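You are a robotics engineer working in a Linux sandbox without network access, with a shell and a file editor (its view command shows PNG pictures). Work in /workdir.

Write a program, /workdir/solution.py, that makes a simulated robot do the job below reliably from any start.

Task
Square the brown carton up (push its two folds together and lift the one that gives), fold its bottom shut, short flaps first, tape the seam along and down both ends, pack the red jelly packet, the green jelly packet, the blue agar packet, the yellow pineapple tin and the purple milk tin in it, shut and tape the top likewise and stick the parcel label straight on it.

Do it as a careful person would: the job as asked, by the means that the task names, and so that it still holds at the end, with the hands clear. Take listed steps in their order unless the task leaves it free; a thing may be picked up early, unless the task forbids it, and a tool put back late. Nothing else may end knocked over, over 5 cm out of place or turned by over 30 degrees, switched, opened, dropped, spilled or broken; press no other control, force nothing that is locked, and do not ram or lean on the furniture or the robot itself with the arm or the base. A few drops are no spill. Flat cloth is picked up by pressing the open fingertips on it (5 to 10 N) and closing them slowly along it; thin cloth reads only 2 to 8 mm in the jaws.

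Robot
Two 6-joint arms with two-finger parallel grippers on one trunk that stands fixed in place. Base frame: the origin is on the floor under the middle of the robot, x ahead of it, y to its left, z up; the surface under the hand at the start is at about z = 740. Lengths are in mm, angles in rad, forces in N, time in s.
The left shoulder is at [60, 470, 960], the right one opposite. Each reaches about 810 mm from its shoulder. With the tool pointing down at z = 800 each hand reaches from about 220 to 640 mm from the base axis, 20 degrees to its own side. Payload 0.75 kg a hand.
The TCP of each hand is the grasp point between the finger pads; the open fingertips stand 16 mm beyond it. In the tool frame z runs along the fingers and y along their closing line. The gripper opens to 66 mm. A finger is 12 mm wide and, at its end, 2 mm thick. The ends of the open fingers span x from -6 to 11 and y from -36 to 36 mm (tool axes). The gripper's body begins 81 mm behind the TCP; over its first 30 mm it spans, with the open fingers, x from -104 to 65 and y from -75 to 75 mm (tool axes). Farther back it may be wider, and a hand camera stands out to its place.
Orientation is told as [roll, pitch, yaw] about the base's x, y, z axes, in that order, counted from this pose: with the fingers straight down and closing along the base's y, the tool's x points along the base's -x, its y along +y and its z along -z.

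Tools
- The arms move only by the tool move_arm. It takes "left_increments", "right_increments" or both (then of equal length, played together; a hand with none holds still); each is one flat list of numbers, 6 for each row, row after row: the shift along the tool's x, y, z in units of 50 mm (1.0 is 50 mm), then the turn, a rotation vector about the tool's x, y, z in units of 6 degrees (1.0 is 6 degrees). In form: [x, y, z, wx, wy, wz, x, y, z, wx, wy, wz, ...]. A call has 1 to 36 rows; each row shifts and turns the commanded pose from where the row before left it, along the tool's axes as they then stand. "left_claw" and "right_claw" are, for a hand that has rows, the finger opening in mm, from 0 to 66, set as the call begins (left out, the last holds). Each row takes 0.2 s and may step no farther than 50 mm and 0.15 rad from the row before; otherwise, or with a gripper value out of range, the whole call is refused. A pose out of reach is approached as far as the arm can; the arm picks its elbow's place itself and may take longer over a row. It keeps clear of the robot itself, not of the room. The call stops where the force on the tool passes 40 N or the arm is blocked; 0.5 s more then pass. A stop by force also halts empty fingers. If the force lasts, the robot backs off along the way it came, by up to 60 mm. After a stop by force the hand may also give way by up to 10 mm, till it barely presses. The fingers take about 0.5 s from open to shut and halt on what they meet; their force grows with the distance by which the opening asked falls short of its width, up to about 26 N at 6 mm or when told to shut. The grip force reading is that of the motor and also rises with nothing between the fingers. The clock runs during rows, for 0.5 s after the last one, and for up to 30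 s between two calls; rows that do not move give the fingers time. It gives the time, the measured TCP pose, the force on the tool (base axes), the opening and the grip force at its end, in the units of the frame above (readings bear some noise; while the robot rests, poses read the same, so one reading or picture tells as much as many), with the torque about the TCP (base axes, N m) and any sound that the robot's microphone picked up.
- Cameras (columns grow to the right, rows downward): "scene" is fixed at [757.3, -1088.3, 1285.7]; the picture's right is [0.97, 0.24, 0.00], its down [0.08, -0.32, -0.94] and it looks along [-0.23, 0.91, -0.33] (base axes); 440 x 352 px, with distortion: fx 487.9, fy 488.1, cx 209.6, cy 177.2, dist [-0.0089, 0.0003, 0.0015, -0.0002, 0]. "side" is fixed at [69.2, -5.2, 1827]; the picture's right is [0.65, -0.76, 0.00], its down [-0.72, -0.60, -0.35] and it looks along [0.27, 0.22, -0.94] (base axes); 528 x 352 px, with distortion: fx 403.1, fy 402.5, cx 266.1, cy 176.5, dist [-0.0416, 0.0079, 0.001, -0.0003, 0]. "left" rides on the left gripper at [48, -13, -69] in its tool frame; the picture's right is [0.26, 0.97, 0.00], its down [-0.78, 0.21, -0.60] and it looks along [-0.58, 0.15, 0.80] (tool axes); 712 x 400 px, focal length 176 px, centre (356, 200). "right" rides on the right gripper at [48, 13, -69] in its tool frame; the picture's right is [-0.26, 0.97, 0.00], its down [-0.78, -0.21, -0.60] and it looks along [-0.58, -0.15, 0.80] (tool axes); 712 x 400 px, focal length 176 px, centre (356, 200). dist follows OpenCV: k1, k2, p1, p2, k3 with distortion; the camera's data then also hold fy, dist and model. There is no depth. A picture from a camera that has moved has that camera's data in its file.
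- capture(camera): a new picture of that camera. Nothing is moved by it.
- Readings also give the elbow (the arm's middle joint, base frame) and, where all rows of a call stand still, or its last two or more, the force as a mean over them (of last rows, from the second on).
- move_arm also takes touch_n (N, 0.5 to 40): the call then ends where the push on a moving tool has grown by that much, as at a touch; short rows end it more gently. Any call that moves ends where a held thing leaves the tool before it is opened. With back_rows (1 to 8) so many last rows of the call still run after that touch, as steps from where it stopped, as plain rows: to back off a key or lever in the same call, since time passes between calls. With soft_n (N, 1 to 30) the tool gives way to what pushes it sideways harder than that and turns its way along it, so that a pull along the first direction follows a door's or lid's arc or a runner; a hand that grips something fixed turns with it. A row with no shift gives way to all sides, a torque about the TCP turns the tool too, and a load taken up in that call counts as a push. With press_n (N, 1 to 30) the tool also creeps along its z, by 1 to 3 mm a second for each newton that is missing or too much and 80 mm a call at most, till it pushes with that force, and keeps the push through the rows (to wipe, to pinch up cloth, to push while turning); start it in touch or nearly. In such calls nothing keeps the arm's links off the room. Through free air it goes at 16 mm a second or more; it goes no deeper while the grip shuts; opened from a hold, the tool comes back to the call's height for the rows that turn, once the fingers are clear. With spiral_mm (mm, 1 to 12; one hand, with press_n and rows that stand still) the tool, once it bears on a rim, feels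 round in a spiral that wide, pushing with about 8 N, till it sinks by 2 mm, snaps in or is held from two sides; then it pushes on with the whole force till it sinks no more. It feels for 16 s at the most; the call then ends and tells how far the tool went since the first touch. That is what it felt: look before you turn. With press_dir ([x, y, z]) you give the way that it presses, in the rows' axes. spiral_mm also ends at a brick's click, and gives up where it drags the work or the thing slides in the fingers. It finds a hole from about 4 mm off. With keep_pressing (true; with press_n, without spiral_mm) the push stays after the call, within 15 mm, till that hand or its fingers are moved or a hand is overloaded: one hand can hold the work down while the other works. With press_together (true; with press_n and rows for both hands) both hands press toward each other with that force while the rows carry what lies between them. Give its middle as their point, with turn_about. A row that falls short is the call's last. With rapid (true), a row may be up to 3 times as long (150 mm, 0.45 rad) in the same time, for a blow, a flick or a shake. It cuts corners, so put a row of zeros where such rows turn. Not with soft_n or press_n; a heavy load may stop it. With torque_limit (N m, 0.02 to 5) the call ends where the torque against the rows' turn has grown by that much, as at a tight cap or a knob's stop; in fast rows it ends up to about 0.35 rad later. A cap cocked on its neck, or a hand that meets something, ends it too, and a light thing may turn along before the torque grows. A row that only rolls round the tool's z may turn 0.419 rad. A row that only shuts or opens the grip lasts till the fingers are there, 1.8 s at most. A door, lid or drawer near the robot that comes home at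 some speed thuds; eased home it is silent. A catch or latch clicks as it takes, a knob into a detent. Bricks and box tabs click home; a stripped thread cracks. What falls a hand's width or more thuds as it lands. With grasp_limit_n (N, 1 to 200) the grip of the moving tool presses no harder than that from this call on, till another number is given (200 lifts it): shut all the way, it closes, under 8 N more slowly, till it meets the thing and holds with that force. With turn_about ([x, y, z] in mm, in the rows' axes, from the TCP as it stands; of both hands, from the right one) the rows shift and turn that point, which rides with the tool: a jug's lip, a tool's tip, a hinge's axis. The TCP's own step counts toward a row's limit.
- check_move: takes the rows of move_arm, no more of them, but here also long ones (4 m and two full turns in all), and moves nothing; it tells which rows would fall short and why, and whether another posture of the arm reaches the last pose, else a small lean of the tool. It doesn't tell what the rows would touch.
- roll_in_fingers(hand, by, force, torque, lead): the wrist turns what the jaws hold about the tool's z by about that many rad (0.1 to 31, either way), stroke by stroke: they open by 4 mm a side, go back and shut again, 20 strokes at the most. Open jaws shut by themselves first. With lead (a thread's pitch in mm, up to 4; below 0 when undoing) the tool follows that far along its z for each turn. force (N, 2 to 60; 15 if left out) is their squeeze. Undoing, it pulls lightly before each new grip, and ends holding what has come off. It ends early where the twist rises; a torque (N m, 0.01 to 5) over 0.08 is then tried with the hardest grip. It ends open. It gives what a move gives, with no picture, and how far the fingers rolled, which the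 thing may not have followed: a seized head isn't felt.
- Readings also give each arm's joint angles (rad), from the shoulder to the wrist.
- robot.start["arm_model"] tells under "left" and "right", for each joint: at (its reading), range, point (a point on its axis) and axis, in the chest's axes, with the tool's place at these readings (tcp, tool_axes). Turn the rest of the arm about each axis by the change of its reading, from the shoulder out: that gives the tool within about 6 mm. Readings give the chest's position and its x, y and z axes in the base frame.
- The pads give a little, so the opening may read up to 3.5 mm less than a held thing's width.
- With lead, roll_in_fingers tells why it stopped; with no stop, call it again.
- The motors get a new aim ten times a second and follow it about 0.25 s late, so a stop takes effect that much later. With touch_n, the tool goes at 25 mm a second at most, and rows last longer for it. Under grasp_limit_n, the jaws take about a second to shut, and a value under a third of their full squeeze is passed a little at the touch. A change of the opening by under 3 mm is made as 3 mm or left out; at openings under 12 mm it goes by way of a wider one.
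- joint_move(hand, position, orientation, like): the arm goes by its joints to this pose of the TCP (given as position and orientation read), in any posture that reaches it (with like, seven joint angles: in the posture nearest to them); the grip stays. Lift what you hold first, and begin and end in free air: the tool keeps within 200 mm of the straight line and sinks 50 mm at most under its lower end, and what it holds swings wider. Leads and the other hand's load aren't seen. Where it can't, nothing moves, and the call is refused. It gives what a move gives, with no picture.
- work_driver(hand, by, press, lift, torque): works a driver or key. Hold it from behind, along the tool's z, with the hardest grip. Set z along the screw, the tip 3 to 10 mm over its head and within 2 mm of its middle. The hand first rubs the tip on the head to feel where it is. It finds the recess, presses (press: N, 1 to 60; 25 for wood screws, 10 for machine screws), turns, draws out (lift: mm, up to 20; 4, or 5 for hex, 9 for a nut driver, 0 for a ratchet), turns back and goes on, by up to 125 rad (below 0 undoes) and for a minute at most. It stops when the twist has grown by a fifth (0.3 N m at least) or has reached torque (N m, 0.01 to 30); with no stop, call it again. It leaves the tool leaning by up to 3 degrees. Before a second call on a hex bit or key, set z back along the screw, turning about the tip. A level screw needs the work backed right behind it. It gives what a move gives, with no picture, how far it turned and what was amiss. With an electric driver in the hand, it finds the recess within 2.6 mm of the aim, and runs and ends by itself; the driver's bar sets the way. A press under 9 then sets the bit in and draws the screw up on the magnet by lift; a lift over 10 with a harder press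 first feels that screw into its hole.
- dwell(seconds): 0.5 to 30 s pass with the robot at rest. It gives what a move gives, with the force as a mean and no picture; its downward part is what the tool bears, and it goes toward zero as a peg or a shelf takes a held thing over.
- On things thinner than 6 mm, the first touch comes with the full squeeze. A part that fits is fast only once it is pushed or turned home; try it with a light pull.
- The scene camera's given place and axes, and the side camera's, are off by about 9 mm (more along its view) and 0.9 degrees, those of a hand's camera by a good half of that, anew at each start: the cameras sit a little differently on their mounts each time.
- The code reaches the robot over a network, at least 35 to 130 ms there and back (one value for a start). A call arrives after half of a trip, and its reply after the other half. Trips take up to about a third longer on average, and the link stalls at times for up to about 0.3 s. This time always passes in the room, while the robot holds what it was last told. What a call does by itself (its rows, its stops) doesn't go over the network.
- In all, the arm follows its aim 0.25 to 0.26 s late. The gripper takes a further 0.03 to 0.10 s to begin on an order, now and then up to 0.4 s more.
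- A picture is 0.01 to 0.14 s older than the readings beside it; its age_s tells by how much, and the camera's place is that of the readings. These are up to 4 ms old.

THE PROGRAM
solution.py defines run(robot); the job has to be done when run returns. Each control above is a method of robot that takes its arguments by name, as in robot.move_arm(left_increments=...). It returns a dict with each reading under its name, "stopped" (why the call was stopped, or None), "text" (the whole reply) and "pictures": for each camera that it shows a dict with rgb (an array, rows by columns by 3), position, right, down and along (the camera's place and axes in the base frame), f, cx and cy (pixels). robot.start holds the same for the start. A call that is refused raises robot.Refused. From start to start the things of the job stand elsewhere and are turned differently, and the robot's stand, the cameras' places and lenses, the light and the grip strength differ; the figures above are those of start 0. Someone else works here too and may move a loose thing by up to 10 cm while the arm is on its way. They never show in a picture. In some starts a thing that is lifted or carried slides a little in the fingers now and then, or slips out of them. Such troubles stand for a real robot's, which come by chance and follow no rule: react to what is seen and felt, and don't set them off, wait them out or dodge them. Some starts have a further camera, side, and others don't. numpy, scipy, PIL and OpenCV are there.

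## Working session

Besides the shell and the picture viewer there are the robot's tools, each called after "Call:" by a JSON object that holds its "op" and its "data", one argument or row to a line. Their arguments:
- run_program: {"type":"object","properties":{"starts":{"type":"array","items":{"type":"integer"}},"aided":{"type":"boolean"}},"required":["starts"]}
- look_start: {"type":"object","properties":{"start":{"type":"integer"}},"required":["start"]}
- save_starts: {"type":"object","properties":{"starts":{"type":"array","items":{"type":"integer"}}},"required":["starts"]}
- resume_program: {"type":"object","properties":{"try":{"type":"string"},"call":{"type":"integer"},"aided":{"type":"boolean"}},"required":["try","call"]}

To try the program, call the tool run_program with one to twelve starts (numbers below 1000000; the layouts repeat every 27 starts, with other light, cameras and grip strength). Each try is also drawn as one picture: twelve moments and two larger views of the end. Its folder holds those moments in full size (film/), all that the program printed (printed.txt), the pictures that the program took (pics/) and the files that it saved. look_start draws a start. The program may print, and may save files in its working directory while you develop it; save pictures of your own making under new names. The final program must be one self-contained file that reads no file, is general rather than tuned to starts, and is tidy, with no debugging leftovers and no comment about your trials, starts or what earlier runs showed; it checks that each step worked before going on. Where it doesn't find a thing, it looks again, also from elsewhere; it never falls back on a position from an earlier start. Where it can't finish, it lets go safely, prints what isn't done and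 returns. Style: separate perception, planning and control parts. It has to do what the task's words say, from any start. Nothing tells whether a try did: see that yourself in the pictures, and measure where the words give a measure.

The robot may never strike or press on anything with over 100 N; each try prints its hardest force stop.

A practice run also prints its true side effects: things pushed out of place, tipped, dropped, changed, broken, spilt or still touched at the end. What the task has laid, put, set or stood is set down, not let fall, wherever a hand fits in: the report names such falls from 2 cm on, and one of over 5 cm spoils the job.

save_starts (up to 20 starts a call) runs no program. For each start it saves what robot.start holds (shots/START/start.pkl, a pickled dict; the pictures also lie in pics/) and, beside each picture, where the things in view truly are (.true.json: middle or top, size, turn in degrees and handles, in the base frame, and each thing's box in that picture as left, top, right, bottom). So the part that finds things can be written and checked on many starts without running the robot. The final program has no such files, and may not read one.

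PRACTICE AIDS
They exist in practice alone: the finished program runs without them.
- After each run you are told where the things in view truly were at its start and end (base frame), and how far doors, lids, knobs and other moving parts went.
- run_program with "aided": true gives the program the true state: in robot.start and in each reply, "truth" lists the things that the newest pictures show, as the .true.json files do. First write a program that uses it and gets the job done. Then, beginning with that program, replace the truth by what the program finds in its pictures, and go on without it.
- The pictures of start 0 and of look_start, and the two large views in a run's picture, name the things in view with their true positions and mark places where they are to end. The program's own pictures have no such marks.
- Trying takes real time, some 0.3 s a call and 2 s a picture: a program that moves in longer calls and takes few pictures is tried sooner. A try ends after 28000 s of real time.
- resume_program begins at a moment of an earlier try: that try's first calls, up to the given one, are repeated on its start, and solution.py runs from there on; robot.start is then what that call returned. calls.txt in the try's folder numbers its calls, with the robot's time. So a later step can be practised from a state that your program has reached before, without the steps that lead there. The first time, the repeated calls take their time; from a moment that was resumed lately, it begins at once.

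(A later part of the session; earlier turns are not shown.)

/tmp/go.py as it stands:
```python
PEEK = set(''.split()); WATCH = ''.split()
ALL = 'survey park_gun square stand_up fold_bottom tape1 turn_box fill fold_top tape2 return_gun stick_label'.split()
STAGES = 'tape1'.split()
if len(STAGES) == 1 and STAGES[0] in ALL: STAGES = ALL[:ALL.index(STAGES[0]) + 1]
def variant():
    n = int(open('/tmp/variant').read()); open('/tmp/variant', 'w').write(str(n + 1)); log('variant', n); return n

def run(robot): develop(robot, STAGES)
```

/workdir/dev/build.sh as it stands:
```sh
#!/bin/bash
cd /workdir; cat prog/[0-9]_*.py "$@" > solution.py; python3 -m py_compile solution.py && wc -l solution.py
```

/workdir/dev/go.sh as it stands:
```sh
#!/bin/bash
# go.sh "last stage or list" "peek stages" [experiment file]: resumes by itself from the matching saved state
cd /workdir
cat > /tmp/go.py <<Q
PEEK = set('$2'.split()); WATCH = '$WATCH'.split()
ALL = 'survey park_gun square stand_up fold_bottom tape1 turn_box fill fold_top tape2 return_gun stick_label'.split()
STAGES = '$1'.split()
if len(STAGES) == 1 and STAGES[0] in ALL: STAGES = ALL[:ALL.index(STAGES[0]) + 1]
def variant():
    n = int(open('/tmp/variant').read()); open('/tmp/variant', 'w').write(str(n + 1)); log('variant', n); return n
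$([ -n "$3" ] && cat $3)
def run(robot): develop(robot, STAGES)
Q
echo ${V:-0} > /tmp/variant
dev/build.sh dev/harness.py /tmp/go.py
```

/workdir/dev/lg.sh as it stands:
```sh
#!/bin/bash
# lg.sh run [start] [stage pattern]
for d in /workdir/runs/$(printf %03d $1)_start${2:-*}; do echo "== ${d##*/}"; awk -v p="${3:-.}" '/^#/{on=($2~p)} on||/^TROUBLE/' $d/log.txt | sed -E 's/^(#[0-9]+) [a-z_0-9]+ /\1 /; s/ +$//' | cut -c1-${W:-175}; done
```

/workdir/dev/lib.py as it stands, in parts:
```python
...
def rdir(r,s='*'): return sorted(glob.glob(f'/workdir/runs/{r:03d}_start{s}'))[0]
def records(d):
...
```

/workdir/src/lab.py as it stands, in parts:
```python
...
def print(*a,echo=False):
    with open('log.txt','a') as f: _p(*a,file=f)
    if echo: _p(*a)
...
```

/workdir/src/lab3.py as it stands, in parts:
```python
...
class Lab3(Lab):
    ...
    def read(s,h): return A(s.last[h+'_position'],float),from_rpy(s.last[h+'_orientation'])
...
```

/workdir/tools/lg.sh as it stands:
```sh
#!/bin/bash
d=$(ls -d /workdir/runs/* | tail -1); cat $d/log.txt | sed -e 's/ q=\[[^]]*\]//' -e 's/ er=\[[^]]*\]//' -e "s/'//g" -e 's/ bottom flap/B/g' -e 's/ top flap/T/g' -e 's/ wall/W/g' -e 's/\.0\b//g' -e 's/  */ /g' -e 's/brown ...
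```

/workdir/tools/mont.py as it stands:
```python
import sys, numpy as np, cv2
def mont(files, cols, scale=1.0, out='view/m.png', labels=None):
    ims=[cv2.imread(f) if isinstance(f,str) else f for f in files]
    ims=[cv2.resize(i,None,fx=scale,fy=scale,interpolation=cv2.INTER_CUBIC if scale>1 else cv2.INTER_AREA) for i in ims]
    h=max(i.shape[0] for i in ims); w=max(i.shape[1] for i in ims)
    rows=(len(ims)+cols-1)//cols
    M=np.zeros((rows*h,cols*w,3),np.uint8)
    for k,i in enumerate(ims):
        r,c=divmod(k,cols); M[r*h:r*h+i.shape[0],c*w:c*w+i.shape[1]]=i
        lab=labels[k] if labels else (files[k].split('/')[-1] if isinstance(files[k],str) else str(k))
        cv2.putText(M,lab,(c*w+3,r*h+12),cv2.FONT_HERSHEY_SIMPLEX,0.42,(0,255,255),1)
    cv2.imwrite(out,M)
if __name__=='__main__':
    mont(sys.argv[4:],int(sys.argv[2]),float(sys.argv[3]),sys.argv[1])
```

View /workdir/view/m.png

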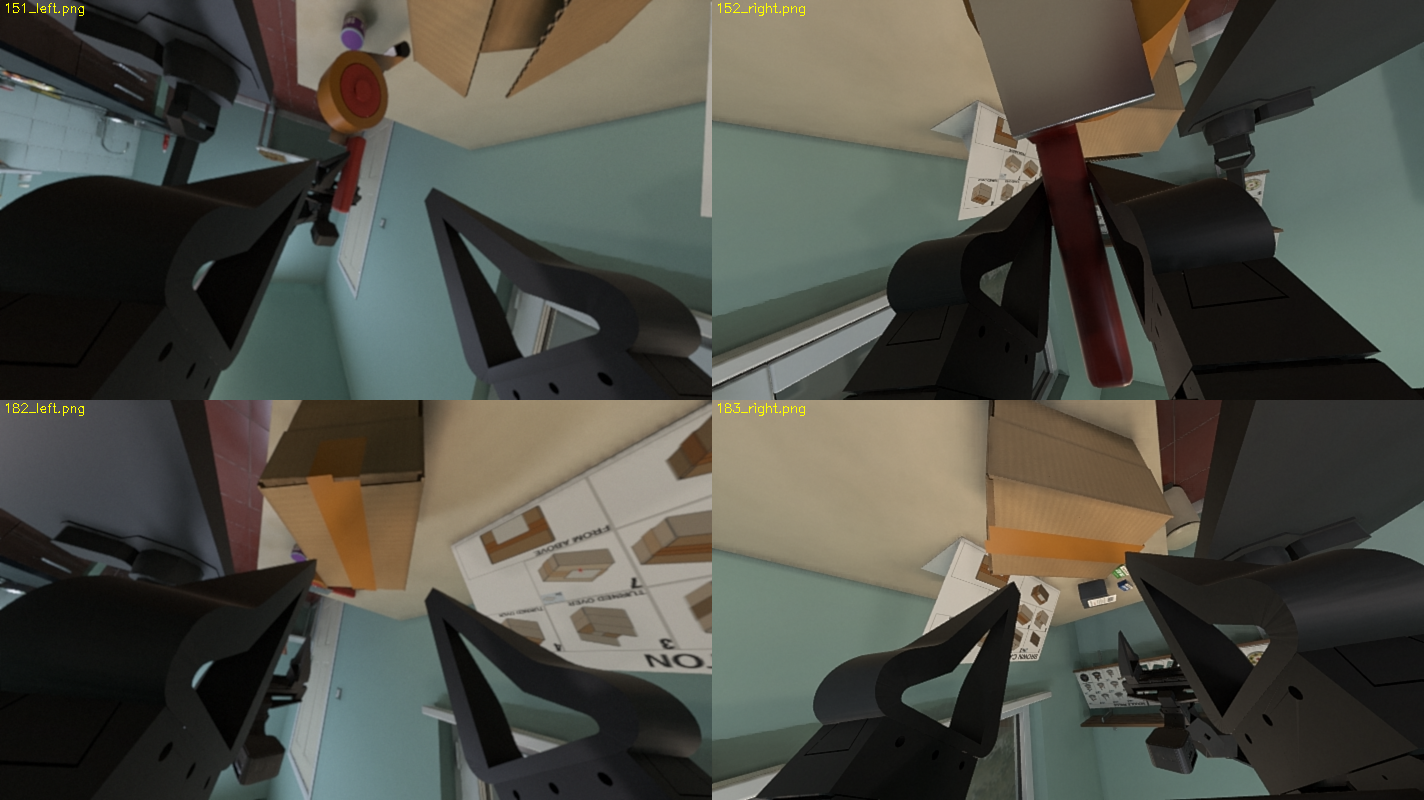

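```bash
cd /workdir; dev/go.sh stick_label
```

```text
2022 solution.py
```

Call:
{"op": "resume_program", "data": {
  "try": "094_start42",
  "call": 148,
  "aided": true
}}

```text
start 42: the program ran to its end; ended at 829 s after 174 calls; force stops 0; side effects: none; picture: runs/095_start42/film.png
truly, at the start (base frame, mm): red jelly packet middle [324.0, 436.0, 755.0], turned -102.0 degrees; brown carton inside top [412.0, 205.0, 818.0], turned -124.0 degrees; green jelly packet middle [408.0, 388.0, 755.0], turned -86.0 degrees; blue agar packet middle [427.0, 555.0, 752.0], turned -81.0 degrees; yellow pineapple tin middle [338.0, 532.0, 758.0], turned -67.0 degrees; purple milk tin middle [359.0, -303.0, 757.0], turned -93.0 degrees; parcel label middle [524.0, 481.0, 815.0], turned -108.0 degrees; brown carton back bottom flap middle [291.0, 106.0, 751.0], turned to 0.0 degrees (shut 90.0, open 0.0); brown carton right wall middle [343.0, 34.0, 744.0], turned to 2.0 degrees (shut 90.0, open 0.0); brown carton back wall middle [361.0, 59.0, 751.0], turned to 178.0 degrees (shut 90.0, open 0.0); brown carton right top flap middle [410.0, -11.0, 744.0], turned to -0.0 degrees (shut 90.0, open 0.0); brown carton back top flap middle [430.0, 12.0, 751.0], turned to 0.0 degrees (shut 90.0, open 0.0); label feeder middle [549.0, 473.0, 777.0], turned -108.0 degrees; brown carton front bottom flap middle [376.0, 230.0, 742.0], turned to 0.0 degrees (shut 90.0, open 0.0); brown carton left bottom flap middle [396.0, 253.0, 748.0], turned to 0.0 degrees (shut 90.0, open 0.0); brown carton left wall middle [462.0, 208.0, 748.0], turned to 2.0 degrees (shut 90.0, open 0.0)
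truly, at the end (base frame, mm): brown carton middle [457.0, 74.0, 787.0], turned -51.0 degrees; red jelly packet middle [466.0, -5.0, 762.0], turned -45.0 degrees; brown carton inside top [398.0, 25.0, 748.0], turned -51.0 degrees; green jelly packet middle [410.0, -45.0, 762.0], turned -51.0 degrees; blue agar packet middle [340.0, 51.0, 759.0], turned -51.0 degrees; yellow pineapple tin middle [385.0, 88.0, 765.0], turned -36.0 degrees; purple milk tin middle [407.0, 42.0, 768.0], turned -122.0 degrees; parcel label middle [377.0, 3.0, 835.0], turned -141.0 degrees; brown carton left top flap middle [357.0, 77.0, 829.0], turned to 90.0 degrees (shut 90.0, open 0.0); brown carton left wall middle [332.0, 105.0, 787.0], turned to 87.4 degrees (shut 90.0, open 0.0); brown carton back top flap middle [372.0, -5.0, 833.0], turned to 90.3 degrees (shut 90.0, open 0.0); brown carton front top flap middle [428.0, 50.0, 833.0], turned to 90.3 degrees (shut 90.0, open 0.0); brown carton right top flap middle [442.0, -32.0, 829.0], turned to 90.0 degrees (shut 90.0, open 0.0); brown carton left bottom flap middle [357.0, 77.0, 745.0], turned to 89.7 degrees (shut 90.0, open 0.0); brown carton back wall middle [343.0, -29.0, 787.0], turned to 92.6 degrees (shut 90.0, open 0.0); brown carton back bottom flap middle [372.0, -5.0, 742.0], turned to 90.0 degrees (shut 90.0, open 0.0)
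truly, parts that move: brown carton back bottom flap turns from 90 (shut) to 0 (open) degrees: 0 at the start, 0 to 90.7 on the way, 90 at the end; brown carton right wall turns from 90 (shut) to 0 (open) degrees: 2 at the start, 2 to 135 on the way, 87.4 at the end; brown carton back wall turns from 90 (shut) to 0 (open) degrees: 178 at the start, 45 to 178 on the way, 92.6 at the end; brown carton right top flap turns from 90 (shut) to 0 (open) degrees: -0 at the start, -76.5 to 112 on the way, 90 at the end; brown carton back top flap turns from 90 (shut) to 0 (open) degrees: 0 at the start, -77.6 to 90.3 on the way, 90.3 at the end; brown carton front bottom flap turns from 90 (shut) to 0 (open) degrees: 0 at the start, 0 to 90.6 on the way, 90.1 at the end; brown carton left bottom flap turns from 90 (shut) to 0 (open) degrees: 0 at the start, -1.5 to 172 on the way, 89.7 at the end; brown carton left wall turns from 90 (shut) to 0 (open) degrees: 2 at the start, 2 to 135 on the way, 87.4 at the end
turn_box 170; fill 234; fold_top 253; tape2 291; return_gun 306; stick_label 322;
```

```bash
cd /workdir; dev/lg.sh 95 | sed -n '1,150p'
```

```text
== 095_start42
#149 l [407 174 948] e[2 0 0] F[1 0 4] g66/0 | r [420 -194 948] e[1 -1 0] F[2 0 4] g66/0
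#150 l [406 175 945] e[1 0 -3] F[-2 0 1] g66/0 | r [420 -193 946] e[1 -1 -2] F[-2 0 1] g66/0
#151 l [403 109 849] e[2 0 0] F[-4 2 3] g66/0 | r [427 -127 849] e[3 0 1] F[-6 -4 3] g66/0
#152 l [405 108 849] e[5 2 1] F[-8 17 2] g66/0 | r [429 -125 849] e[4 -1 1] F[-5 -15 2] g66/1
#154 l [397 114 841] e[1 -1 4] F[1 8 3] g66/0 | r [412 -111 836] e[-3 4 0] F[ 2 -10 2] g66/1
#155 l [398 115 818] e[3 0 2] F[-4 16 6] g66/0 | r [411 -111 818] e[-3 4 2] F[-5 -16 8] g66/1
#156 l [383 161 833] e[1 -1 1] F[6 -3 -6] g66/0 | r [429 -162 834] e[2 0 3] F[7 3 -6] g66/0
#157 l [382 169 974] e[2 -2 1] F[1 0 -5] g66/0 | r [430 -171 975] e[1 -1 2] F[0 1 -5] g66/0
#158 l [369 116 1030] e[2 -1 1] F[-5 5 -2] g66/0 | r [369 -119 1030] e[2 -2 1] F[4 4 1] g66/0
   fit card [ 404    1 -122   92    0   -1    2    0] m0.90 n243 s0.5
#161 l [462 92 940] e[2 0 1] F[2 0 2] g44/0 | r [349 -90 940] e[2 -1 0] F[1 1 3] g44/0
#162 l [462 92 891] e[1 0 2] F[0 -1 4] g44/0 | r [349 -90 888] e[1 -1 -1] F[0 2 3] g44/0
#163 l [461 92 888] e[1 0 -1] F[1 -1 3] g3/12 | r [347 -89 887] e[0 0 -2] F[0 0 3] g3/14
#164 l [337 81 899] e[3 2 0] F[-2 8 -1] g3/12 | r [476 -77 899] e[0 2 0] F[-8 -7 -1] g3/14
#165 l [337 80 888] e[3 1 1] F[0 -1 4] g3/12 | r [476 -77 888] e[-1 2 1] F[1 1 3] g3/14
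#166 l [336 80 888] e[3 1 1] F[-1 3 -1] g30/0 | r [477 -79 886] e[1 0 -2] F[3 1 3] g30/0
#167 l [336 82 936] e[2 2 1] F[2 -2 -4] g30/0 | r [479 -79 937] e[2 0 3] F[0 1 -5] g30/0
#168 l [368 116 1029] e[1 -1 0] F[7 -8 2] g66/0 | r [368 -118 1029] e[1 -1 0] F[6 6 2] g66/0
   fit card [406   0 -50  92   0   1   2   0] m0.93 n240 s0.6
DONE turn_box 170 [459.0, 48.0, 787.0] y-50 t90 sh 87 b:90,98,90,97 t:1,-0,-0,-0
#171 l [350 59 936] e[2 0 -1] F[-2 6 -1] g5/0 | r [455 -67 937] e[1 -1 -1] F[-5 -5 1] g5/0
#172 l [302 116 864] e[4 -2 5] F[3 -4 5] g4/0 | r [498 -117 861] e[-6 9 2] F[1 4 6] g4/0
#173 l [304 111 961] e[0 -1 0] F[2 -2 -5] g5/0 | r [500 -120 964] e[2 -1 3] F[1 0 -4] g5/0
#174 l [443 41 940] e[2 0 0] F[0 1 3] g5/0 | r [364 -43 940] e[1 -1 1] F[6 7 0] g5/0
#175 l [493 76 866] e[-7 -16 5] F[-3 -3 7] g4/0 | r [308 -92 864] e[4 0 3] F[2 2 6] g5/0
#176 l [496 85 964] e[2 -1 1] F[4 -2 -4] g5/0 | r [312 -87 964] e[2 0 1] F[0 1 -5] g5/0
#177 l [369 117 1003] e[2 -1 -1] F[5 -4 -2] g66/0 | r [369 -117 1007] e[1 -1 3] F[-6 -4 -3] g66/0
   fit card [412  14 -50  93 -39 -39 -37 -36] m0.94 n318 s0.4
#180 r [420 -380 1066] e[0 -2 1] F[6 2 2] g66/0
#181 l [333 475 845] e[0 -2 1] F[1 0 3] g66/0
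   fit red [ 323  437 -102] m0.79 n95 s0.5
#183 l [322 437 815] e[0 0 1] F[0 0 3] g66/0
#184 l [322 436 770] e[-1 -1 1] F[1 1 4] g66/0
#185 l [322 435 769] e[-1 -1 0] F[-2 -1 4] g50/9
#186 l [472 -17 836] e[2 -2 1] F[1 -1 1] g50/10
#187 l [472 -16 788] e[2 -1 3] F[1 -1 3] g50/10
#188 l [471 -16 784] e[1 -1 -1] F[-2 4 3] g56/0
#189 l [472 -17 931] e[2 -2 1] F[2 -2 -5] g56/0
#191 r [419 -380 1066] e[-1 -2 1] F[2 1 0] g66/0
#192 l [410 433 843] e[0 1 -1] F[2 0 3] g66/0
   fit green [408 389 -85] m0.85 n83 s0.6
#194 l [408 389 814] e[0 0 0] F[0 0 3] g66/0
#195 l [407 389 768] e[-1 0 -1] F[0 1 4] g66/0
#196 l [408 389 768] e[0 0 -1] F[0 1 5] g50/10
#197 l [433 -49 835] e[2 -1 0] F[1 -1 2] g50/10
#198 l [432 -50 788] e[1 -2 3] F[0 1 5] g50/10
#199 l [431 -53 789] e[0 -4 4] F[-4 4 8] g55/0
#200 l [435 -48 930] e[4 0 0] F[3 -2 -4] g56/0
#202 r [418 -381 1067] e[-2 -3 2] F[1 1 0] g66/0
#203 l [426 559 848] e[0 0 1] F[1 0 4] g66/0
   fit blue [425 558 -80] m0.81 n52 s0.6
#205 l [425 558 810] e[0 0 2] F[1 0 3] g66/0
#206 l [423 558 764] e[-2 0 1] F[-2 0 3] g66/0
#207 l [424 558 763] e[-1 0 0] F[1 0 5] g41/9
#208 l [354 48 827] e[2 1 2] F[0 0 3] g41/9
#209 l [356 45 781] e[4 -2 5] F[1 -2 8] g41/9
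#210 l [355 46 780] e[3 -1 4] F[0 -1 8] g48/0
#211 l [356 47 929] e[4 0 -1] F[2 -1 -5] g48/0
#213 r [418 -381 1067] e[-2 -3 2] F[0 1 1] g66/0
#214 l [336 547 860] e[2 -1 1] F[1 0 4] g66/0
   fit yellow [336 534   0] m1.00 n36 s10.0
#216 l [337 534 821] e[2 0 1] F[1 1 4] g66/0
#217 l [337 534 776] e[1 0 1] F[1 0 4] g66/0
#218 l [336 533 775] e[0 -1 0] F[-2 -2 3] g52/8
#219 l [389 81 840] e[3 0 -1] F[1 -1 2] g51/8
#220 l [389 80 792] e[3 -1 1] F[1 -2 4] g51/8
#221 l [389 81 790] e[3 0 -1] F[1 -3 4] g58/0
#222 l [388 79 929] e[2 -2 -1] F[2 -2 -4] g58/0
#224 l [423 376 1064] e[3 -2 -2] F[8 -4 2] g58/0
#225 r [365 -300 858] e[1 -2 0] F[1 0 4] g66/0
   fit purple [ 365 -298    0] m1.00 n36 s10.0
#227 r [365 -301 818] e[1 -2 0] F[2 1 3] g66/0
#228 r [365 -300 772] e[0 -2 -1] F[0 0 3] g66/0
#229 r [365 -300 772] e[0 -2 -1] F[1 0 4] g48/8
#230 r [417 25 841] e[1 -1 2] F[1 1 3] g48/8
#231 r [414 30 793] e[-2 4 4] F[-4 -4 2] g47/7
#232 r [419 25 789] e[3 -1 0] F[1 2 3] g54/0
#233 r [417 24 918] e[1 -1 -2] F[2 2 -4] g54/0
DONE fill 234 [460.0, 70.0, 787.0] y-50 t90 sh 87 b:90,90,90,90 t:-37,-39,-39,-36
#235 l [376 130 1001] e[3 -1 -3] F[-1 1 2] g66/0 | r [375 -104 1005] e[2 -1 1] F[6 7 1] g66/0
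   fit card [405  23 -50  92 -38 -39 -36 -35] m0.95 n304 s0.4
#238 l [284 180 958] e[3 -1 -1] F[7 -4 -1] g5/0 | r [533 -139 961] e[4 -3 1] F[-10 -3 0] g5/0
#239 l [283 182 858] e[1 0 0] F[0 0 3] g5/0 | r [532 -139 860] e[3 -3 1] F[2 0 2] g5/0
#240 l [367 82 829] e[3 -2 2] F[0 -2 6] g4/0 | r [446 -35 831] e[-1 3 5] F[0 2 8] g5/0
#241 l [364 85 841] e[2 -1 1] F[4 -4 -3] g5/0 | r [460 -51 914] e[3 0 3] F[1 1 -6] g5/0
#242 r [389 -20 882] e[2 -1 1] F[1 1 4] g66/0
#243 r [382 -7 839] e[8 -3 3] F[0 -2 6] g66/0
#244 l [534 141 865] e[3 1 -1] F[-8 4 2] g5/0
#245 l [427 50 852] e[6 2 2] F[1 0 19] g5/0
#246 r [295 -111 947] e[2 0 1] F[4 5 -2] g66/0
#247 r [281 -96 865] e[2 -1 -1] F[-1 -1 2] g33/0
#248 r [388 -4 850] e[-1 -2 1] F[-9 -11 15] g4/1
#250 l [434 95 939] e[2 0 -2] F[8 -6 -4] g5/0 | r [381 -52 942] e[2 -2 2] F[6 6 -3] g4/0
#251 l [371 139 995] e[4 0 -2] F[6 -5 -1] g66/0 | r [368 -96 996] e[1 -2 -1] F[4 4 -2] g66/0
   fit card [406  23 -50  93  51  85  53  86] m0.98 n397 s0.4
DONE fold_top 253 [460.0, 71.0, 787.0] y-50 t90 sh 87 b:90,90,90,90 t:53,89,52,89
#254 r [581 -437 860] e[1 -4 1] F[2 0 4] g66/0
   fit gun None
   fit gun [ 481 -435    1] m0.97 n58 s0.8
#256 r [543 -437 821] e[2 -3 3] F[11 1 -4] g54/0
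#257 r [541 -436 773] e[1 -2 0] F[2 0 4] g54/0
#258 r [541 -435 771] e[0 -2 -2] F[-3 0 3] g23/10
#259 r [473 -437 916] e[2 -2 0] F[9 1 -3] g22/10
#260 r [471 -436 916] e[0 -1 0] F[8 1 -2] g22/32
#261 r [409 -438 950] e[1 -2 -2] F[7 1 -5] g22/32
#262 r [399 -244 1019] e[1 -2 3] F[-7 -1 -6] g22/32
#263 l [362 -25 1075] e[2 -2 1] F[-5 6 0] g66/0
#266 l [371 140 995] e[3 0 -2] F[6 -6 -1] g66/0
   fit card [407  21 -49  93  51  83  53  85] m0.98 n229 s0.7
#268 l [425 3 933] e[2 -2 -1] F[-8 9 -1] g66/0
#269 l [433 9 849] e[1 -1 1] F[-5 3 21] g66/0
#270 r [298 148 990] e[5 -3 6] F[-3 -13 -5] g22/33
#271 r [311 140 984] e[13 -5 2] F[-7 -6 -4] g24/33 rip
#272 r [342 96 1065] e[2 0 1] F[5 15 -2] g22/32 rip, snap, rip, rip
#273 r [341 94 1057] e[1 -2 2] F[2 4 10] g22/32 rip
#274 r [363 69 1056] e[6 -7 1] F[1 8 10] g22/32 rip
#275 l [490 111 934] e[3 -2 -1] F[12 -6 -3] g66/0
#277 r [555 -158 1011] e[ 7 -11 -5] F[-7 -1 2] g23/33 rip
#278 l [384 58 861] e[2 0 -1] F[1 0 3] g66/0
#279 l [383 58 850] e[2 0 2] F[2 1 28] g66/0
#281 r [598 -205 884] e[-3 4 0] F[-4 -7 1] g22/34 rip, snap, rip
#282 r [540 -136 973] e[-1 3 5] F[12 0 -6] g22/33
#283 r [483 -221 1082] e[4 -1 1] F[9 3 -5] g22/33 snap
#284 l [384 57 907] e[3 -2 0] F[0 -1 -6] g66/0
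#285 r [413 -434 954] e[1 -1 3] F[0 0 0] g22/34
#286 r [546 -433 774] e[1 0 1] F[-10 0 4] g22/13
#287 r [547 -433 774] e[2 0 1] F[-4 0 3] g55/0
#288 r [547 -434 835] e[2 -1 2] F[-1 0 -5] g55/0
#289 l [371 138 951] e[2 0 -2] F[5 -5 -2] g66/0 | r [369 -96 955] e[0 1 2] F[6 6 0] g66/0
   fit taped card [405  24 -49  93  88  90  86  92] m0.90 n276 s0.4
DONE tape2 291 [459.0, 72.0, 787.0] y-50 t90 sh 87 b:90,90,90,90 t:90,90,90,90
#292 l [424 375 1066] e[4 -3 1] F[8 -2 2] g66/0
#293 r [580 -436 859] e[0 -3 0] F[-1 0 3] g66/0
   fit gun None
   fit gun [ 481 -435    1] m0.97 n58 s0.8
#295 r [571 -437 818] e[0 -4 0] F[2 -1 2] g54/0
#296 r [570 -436 774] e[0 -3 1] F[2 0 3] g51/0
#297 r [569 -436 771] e[-1 -3 -2] F[2 1 3] g23/9
#298 r [442 -435 978] e[1 0 -1] F[11 1 -3] g22/11
#299 r [441 -435 979] e[0 0 0] F[9 1 -5] g22/32
#300 r [491 -173 986] e[1 0 4] F[0 0 0] g22/32
#301 r [375 -194 783] e[1 0 3] F[-7 -6 6] g22/10
#302 r [376 -194 781] e[2 0 1] F[-4 -3 2] g55/0
#303 r [376 -195 842] e[2 -1 2] F[-1 0 -5] g55/0
#304 r [391 -194 860] e[2 -3 1] F[1 0 3] g66/0
   fit gun [ 451 -180   11] m0.98 n95 s0.5
#306 r [422 -380 1066] e[2 -1 1] F[7 2 3] g66/0
DONE return_gun 306 [459.0, 72.0, 787.0] y-50 t90 sh 87 b:90,90,90,90 t:90,90,90,90
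#307 l [483 499 893] e[1 -1 0] F[1 0 4] g66/0
```

```bash
cd /workdir; dev/lg.sh 95 | sed -n '151,180p'; python3 - <<'P'
exec(open('/workdir/dev/lib.py').read())
R=records(rdir(95)); 
print([(r['n'],r['cam']) for r in R])
mont([cv2.imread(r['file'])[:260,100:620] for r in R if r['n'] in (190,223,234,290,291,314,322,264,308)],3,1.0,'view/m.png')
P
```

```text
   fit label [522 485 -17] m0.96 n85 s0.5
#309 l [424 516 843] e[3 -1 1] F[-2 -2 4] g24/0
#310 l [467 504 822] e[3 0 0] F[-5 -1 3] g24/0
#311 l [469 504 827] e[5 1 4] F[-11 -2 9] g0/31
#312 l [352 537 923] e[3 -2 1] F[4 3 -4] g0/31
#314 l [358 34 936] e[3 -1 1] F[-2 6 2] g0/31 | r [405 -137 1016] e[2 -1 2] F[-7 -4 -2] g44/0
#315 l [348 47 851] e[3 -2 3] F[-4 7 9] g0/31
#316 r [383 -33 911] e[0 -1 2] F[-5 -7 0] g44/0
#317 r [411 -9 867] e[2 -1 3] F[1 1 -5] g44/0
#318 l [347 47 856] e[3 -2 1] F[2 -3 -7] g12/0
#319 l [291 113 905] e[3 -1 -2] F[4 -6 -7] g12/0
#320 r [374 35 867] e[1 1 4] F[2 5 -4] g44/0
#321 r [375 34 969] e[2 0 5] F[-1 -1 -4] g44/0
DONE stick_label 322 [457.0, 74.0, 787.0] y-51 t90 sh 87 b:90,90,90,90 t:90,90,90,90
[(159, 'left'), (160, 'right'), (169, 'left'), (170, 'right'), (178, 'left'), (179, 'right'), (182, 'left'), (190, 'left'), (193, 'left'), (201, 'left'), (204, 'left'), (212, 'left'), (215, 'left'), (223, 'left'), (226, 'right'), (234, 'right'), (236, 'left'), (237, 'right'), (252, 'left'), (253, 'right'), (255, 'right'), (264, 'left'), (265, 'right'), (267, 'left'), (290, 'left'), (291, 'right'), (294, 'right'), (305, 'right'), (308, 'left'), (313, 'left'), (322, 'right')]
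```

View /workdir/view/m.png

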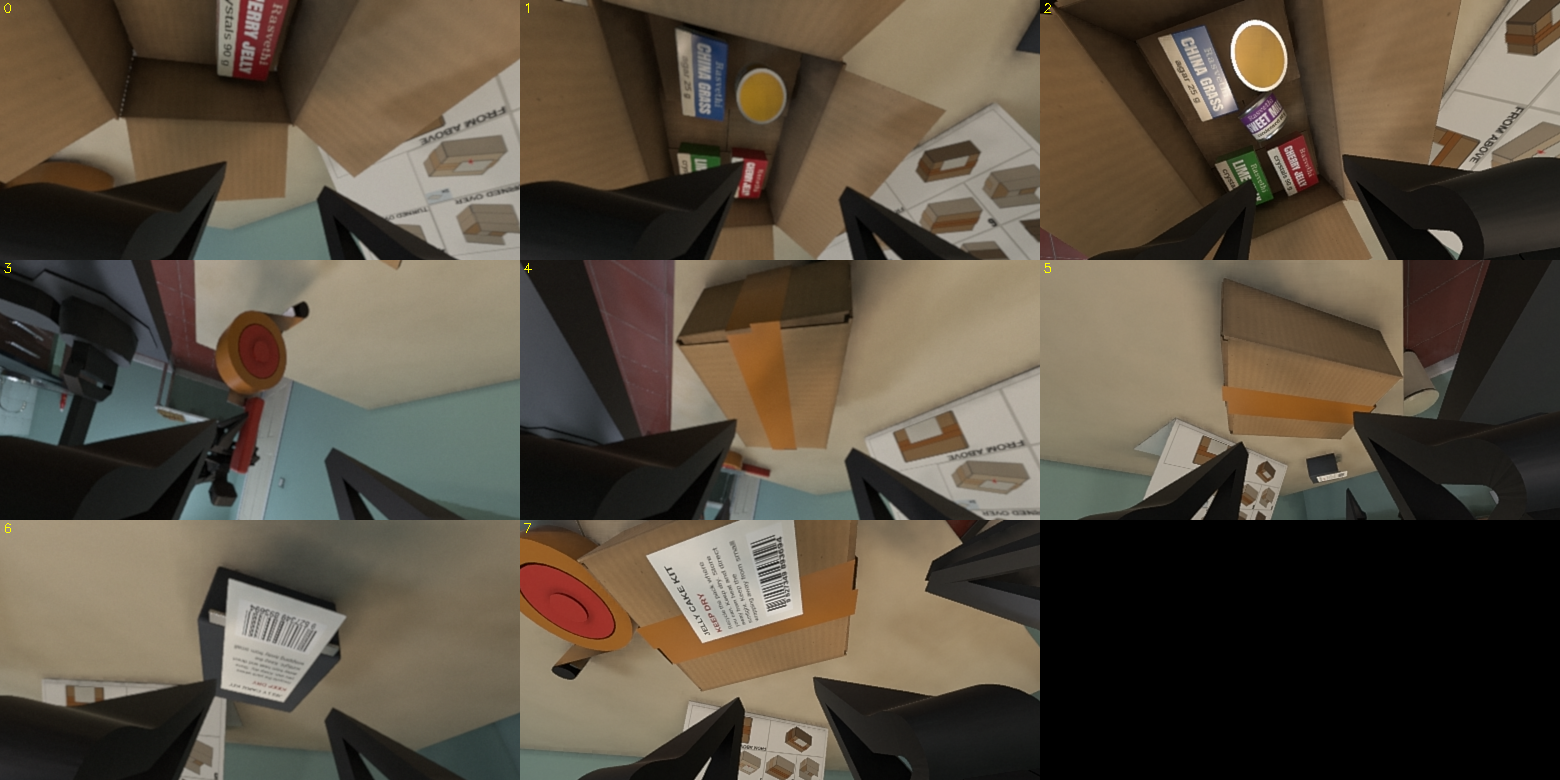

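View /workdir/runs/095_start42/film.png

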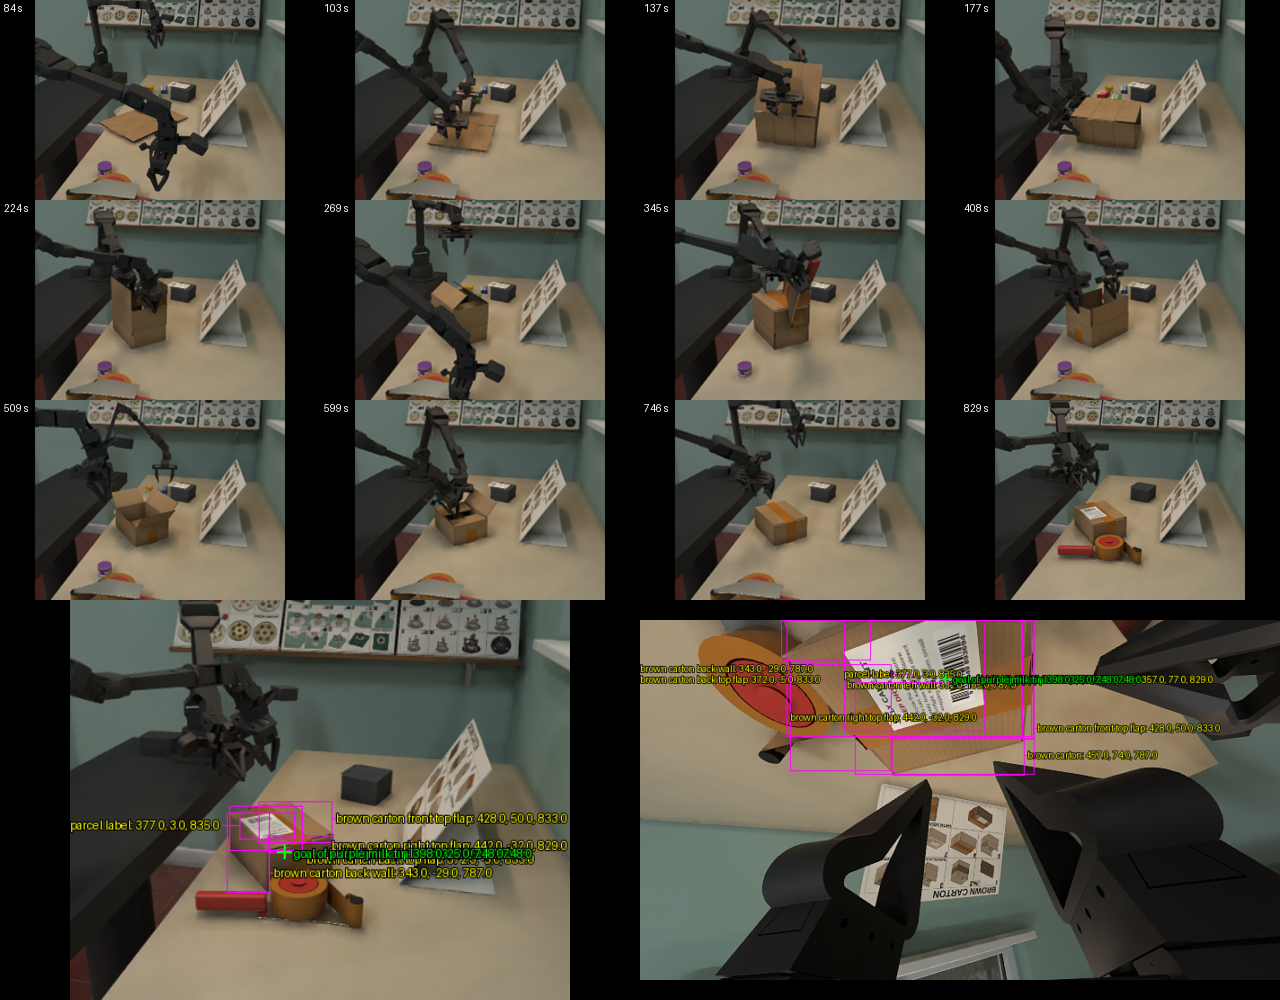

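```bash
cd /workdir; ls view | head -50; python3 - <<'P'
exec(open('/workdir/dev/lib.py').read())
R=records(rdir(94)); r=[r for r in R if r['n']==147][0]
im=cv2.imread(r['file'])[90:290,440:712]; cv2.imwrite('view/m.png',cv2.resize(cv2.rotate(im,cv2.ROTATE_180),None,fx=3,fy=3,interpolation=cv2.INTER_CUBIC))
P
```

```text
a.png
b.png
m.png
```

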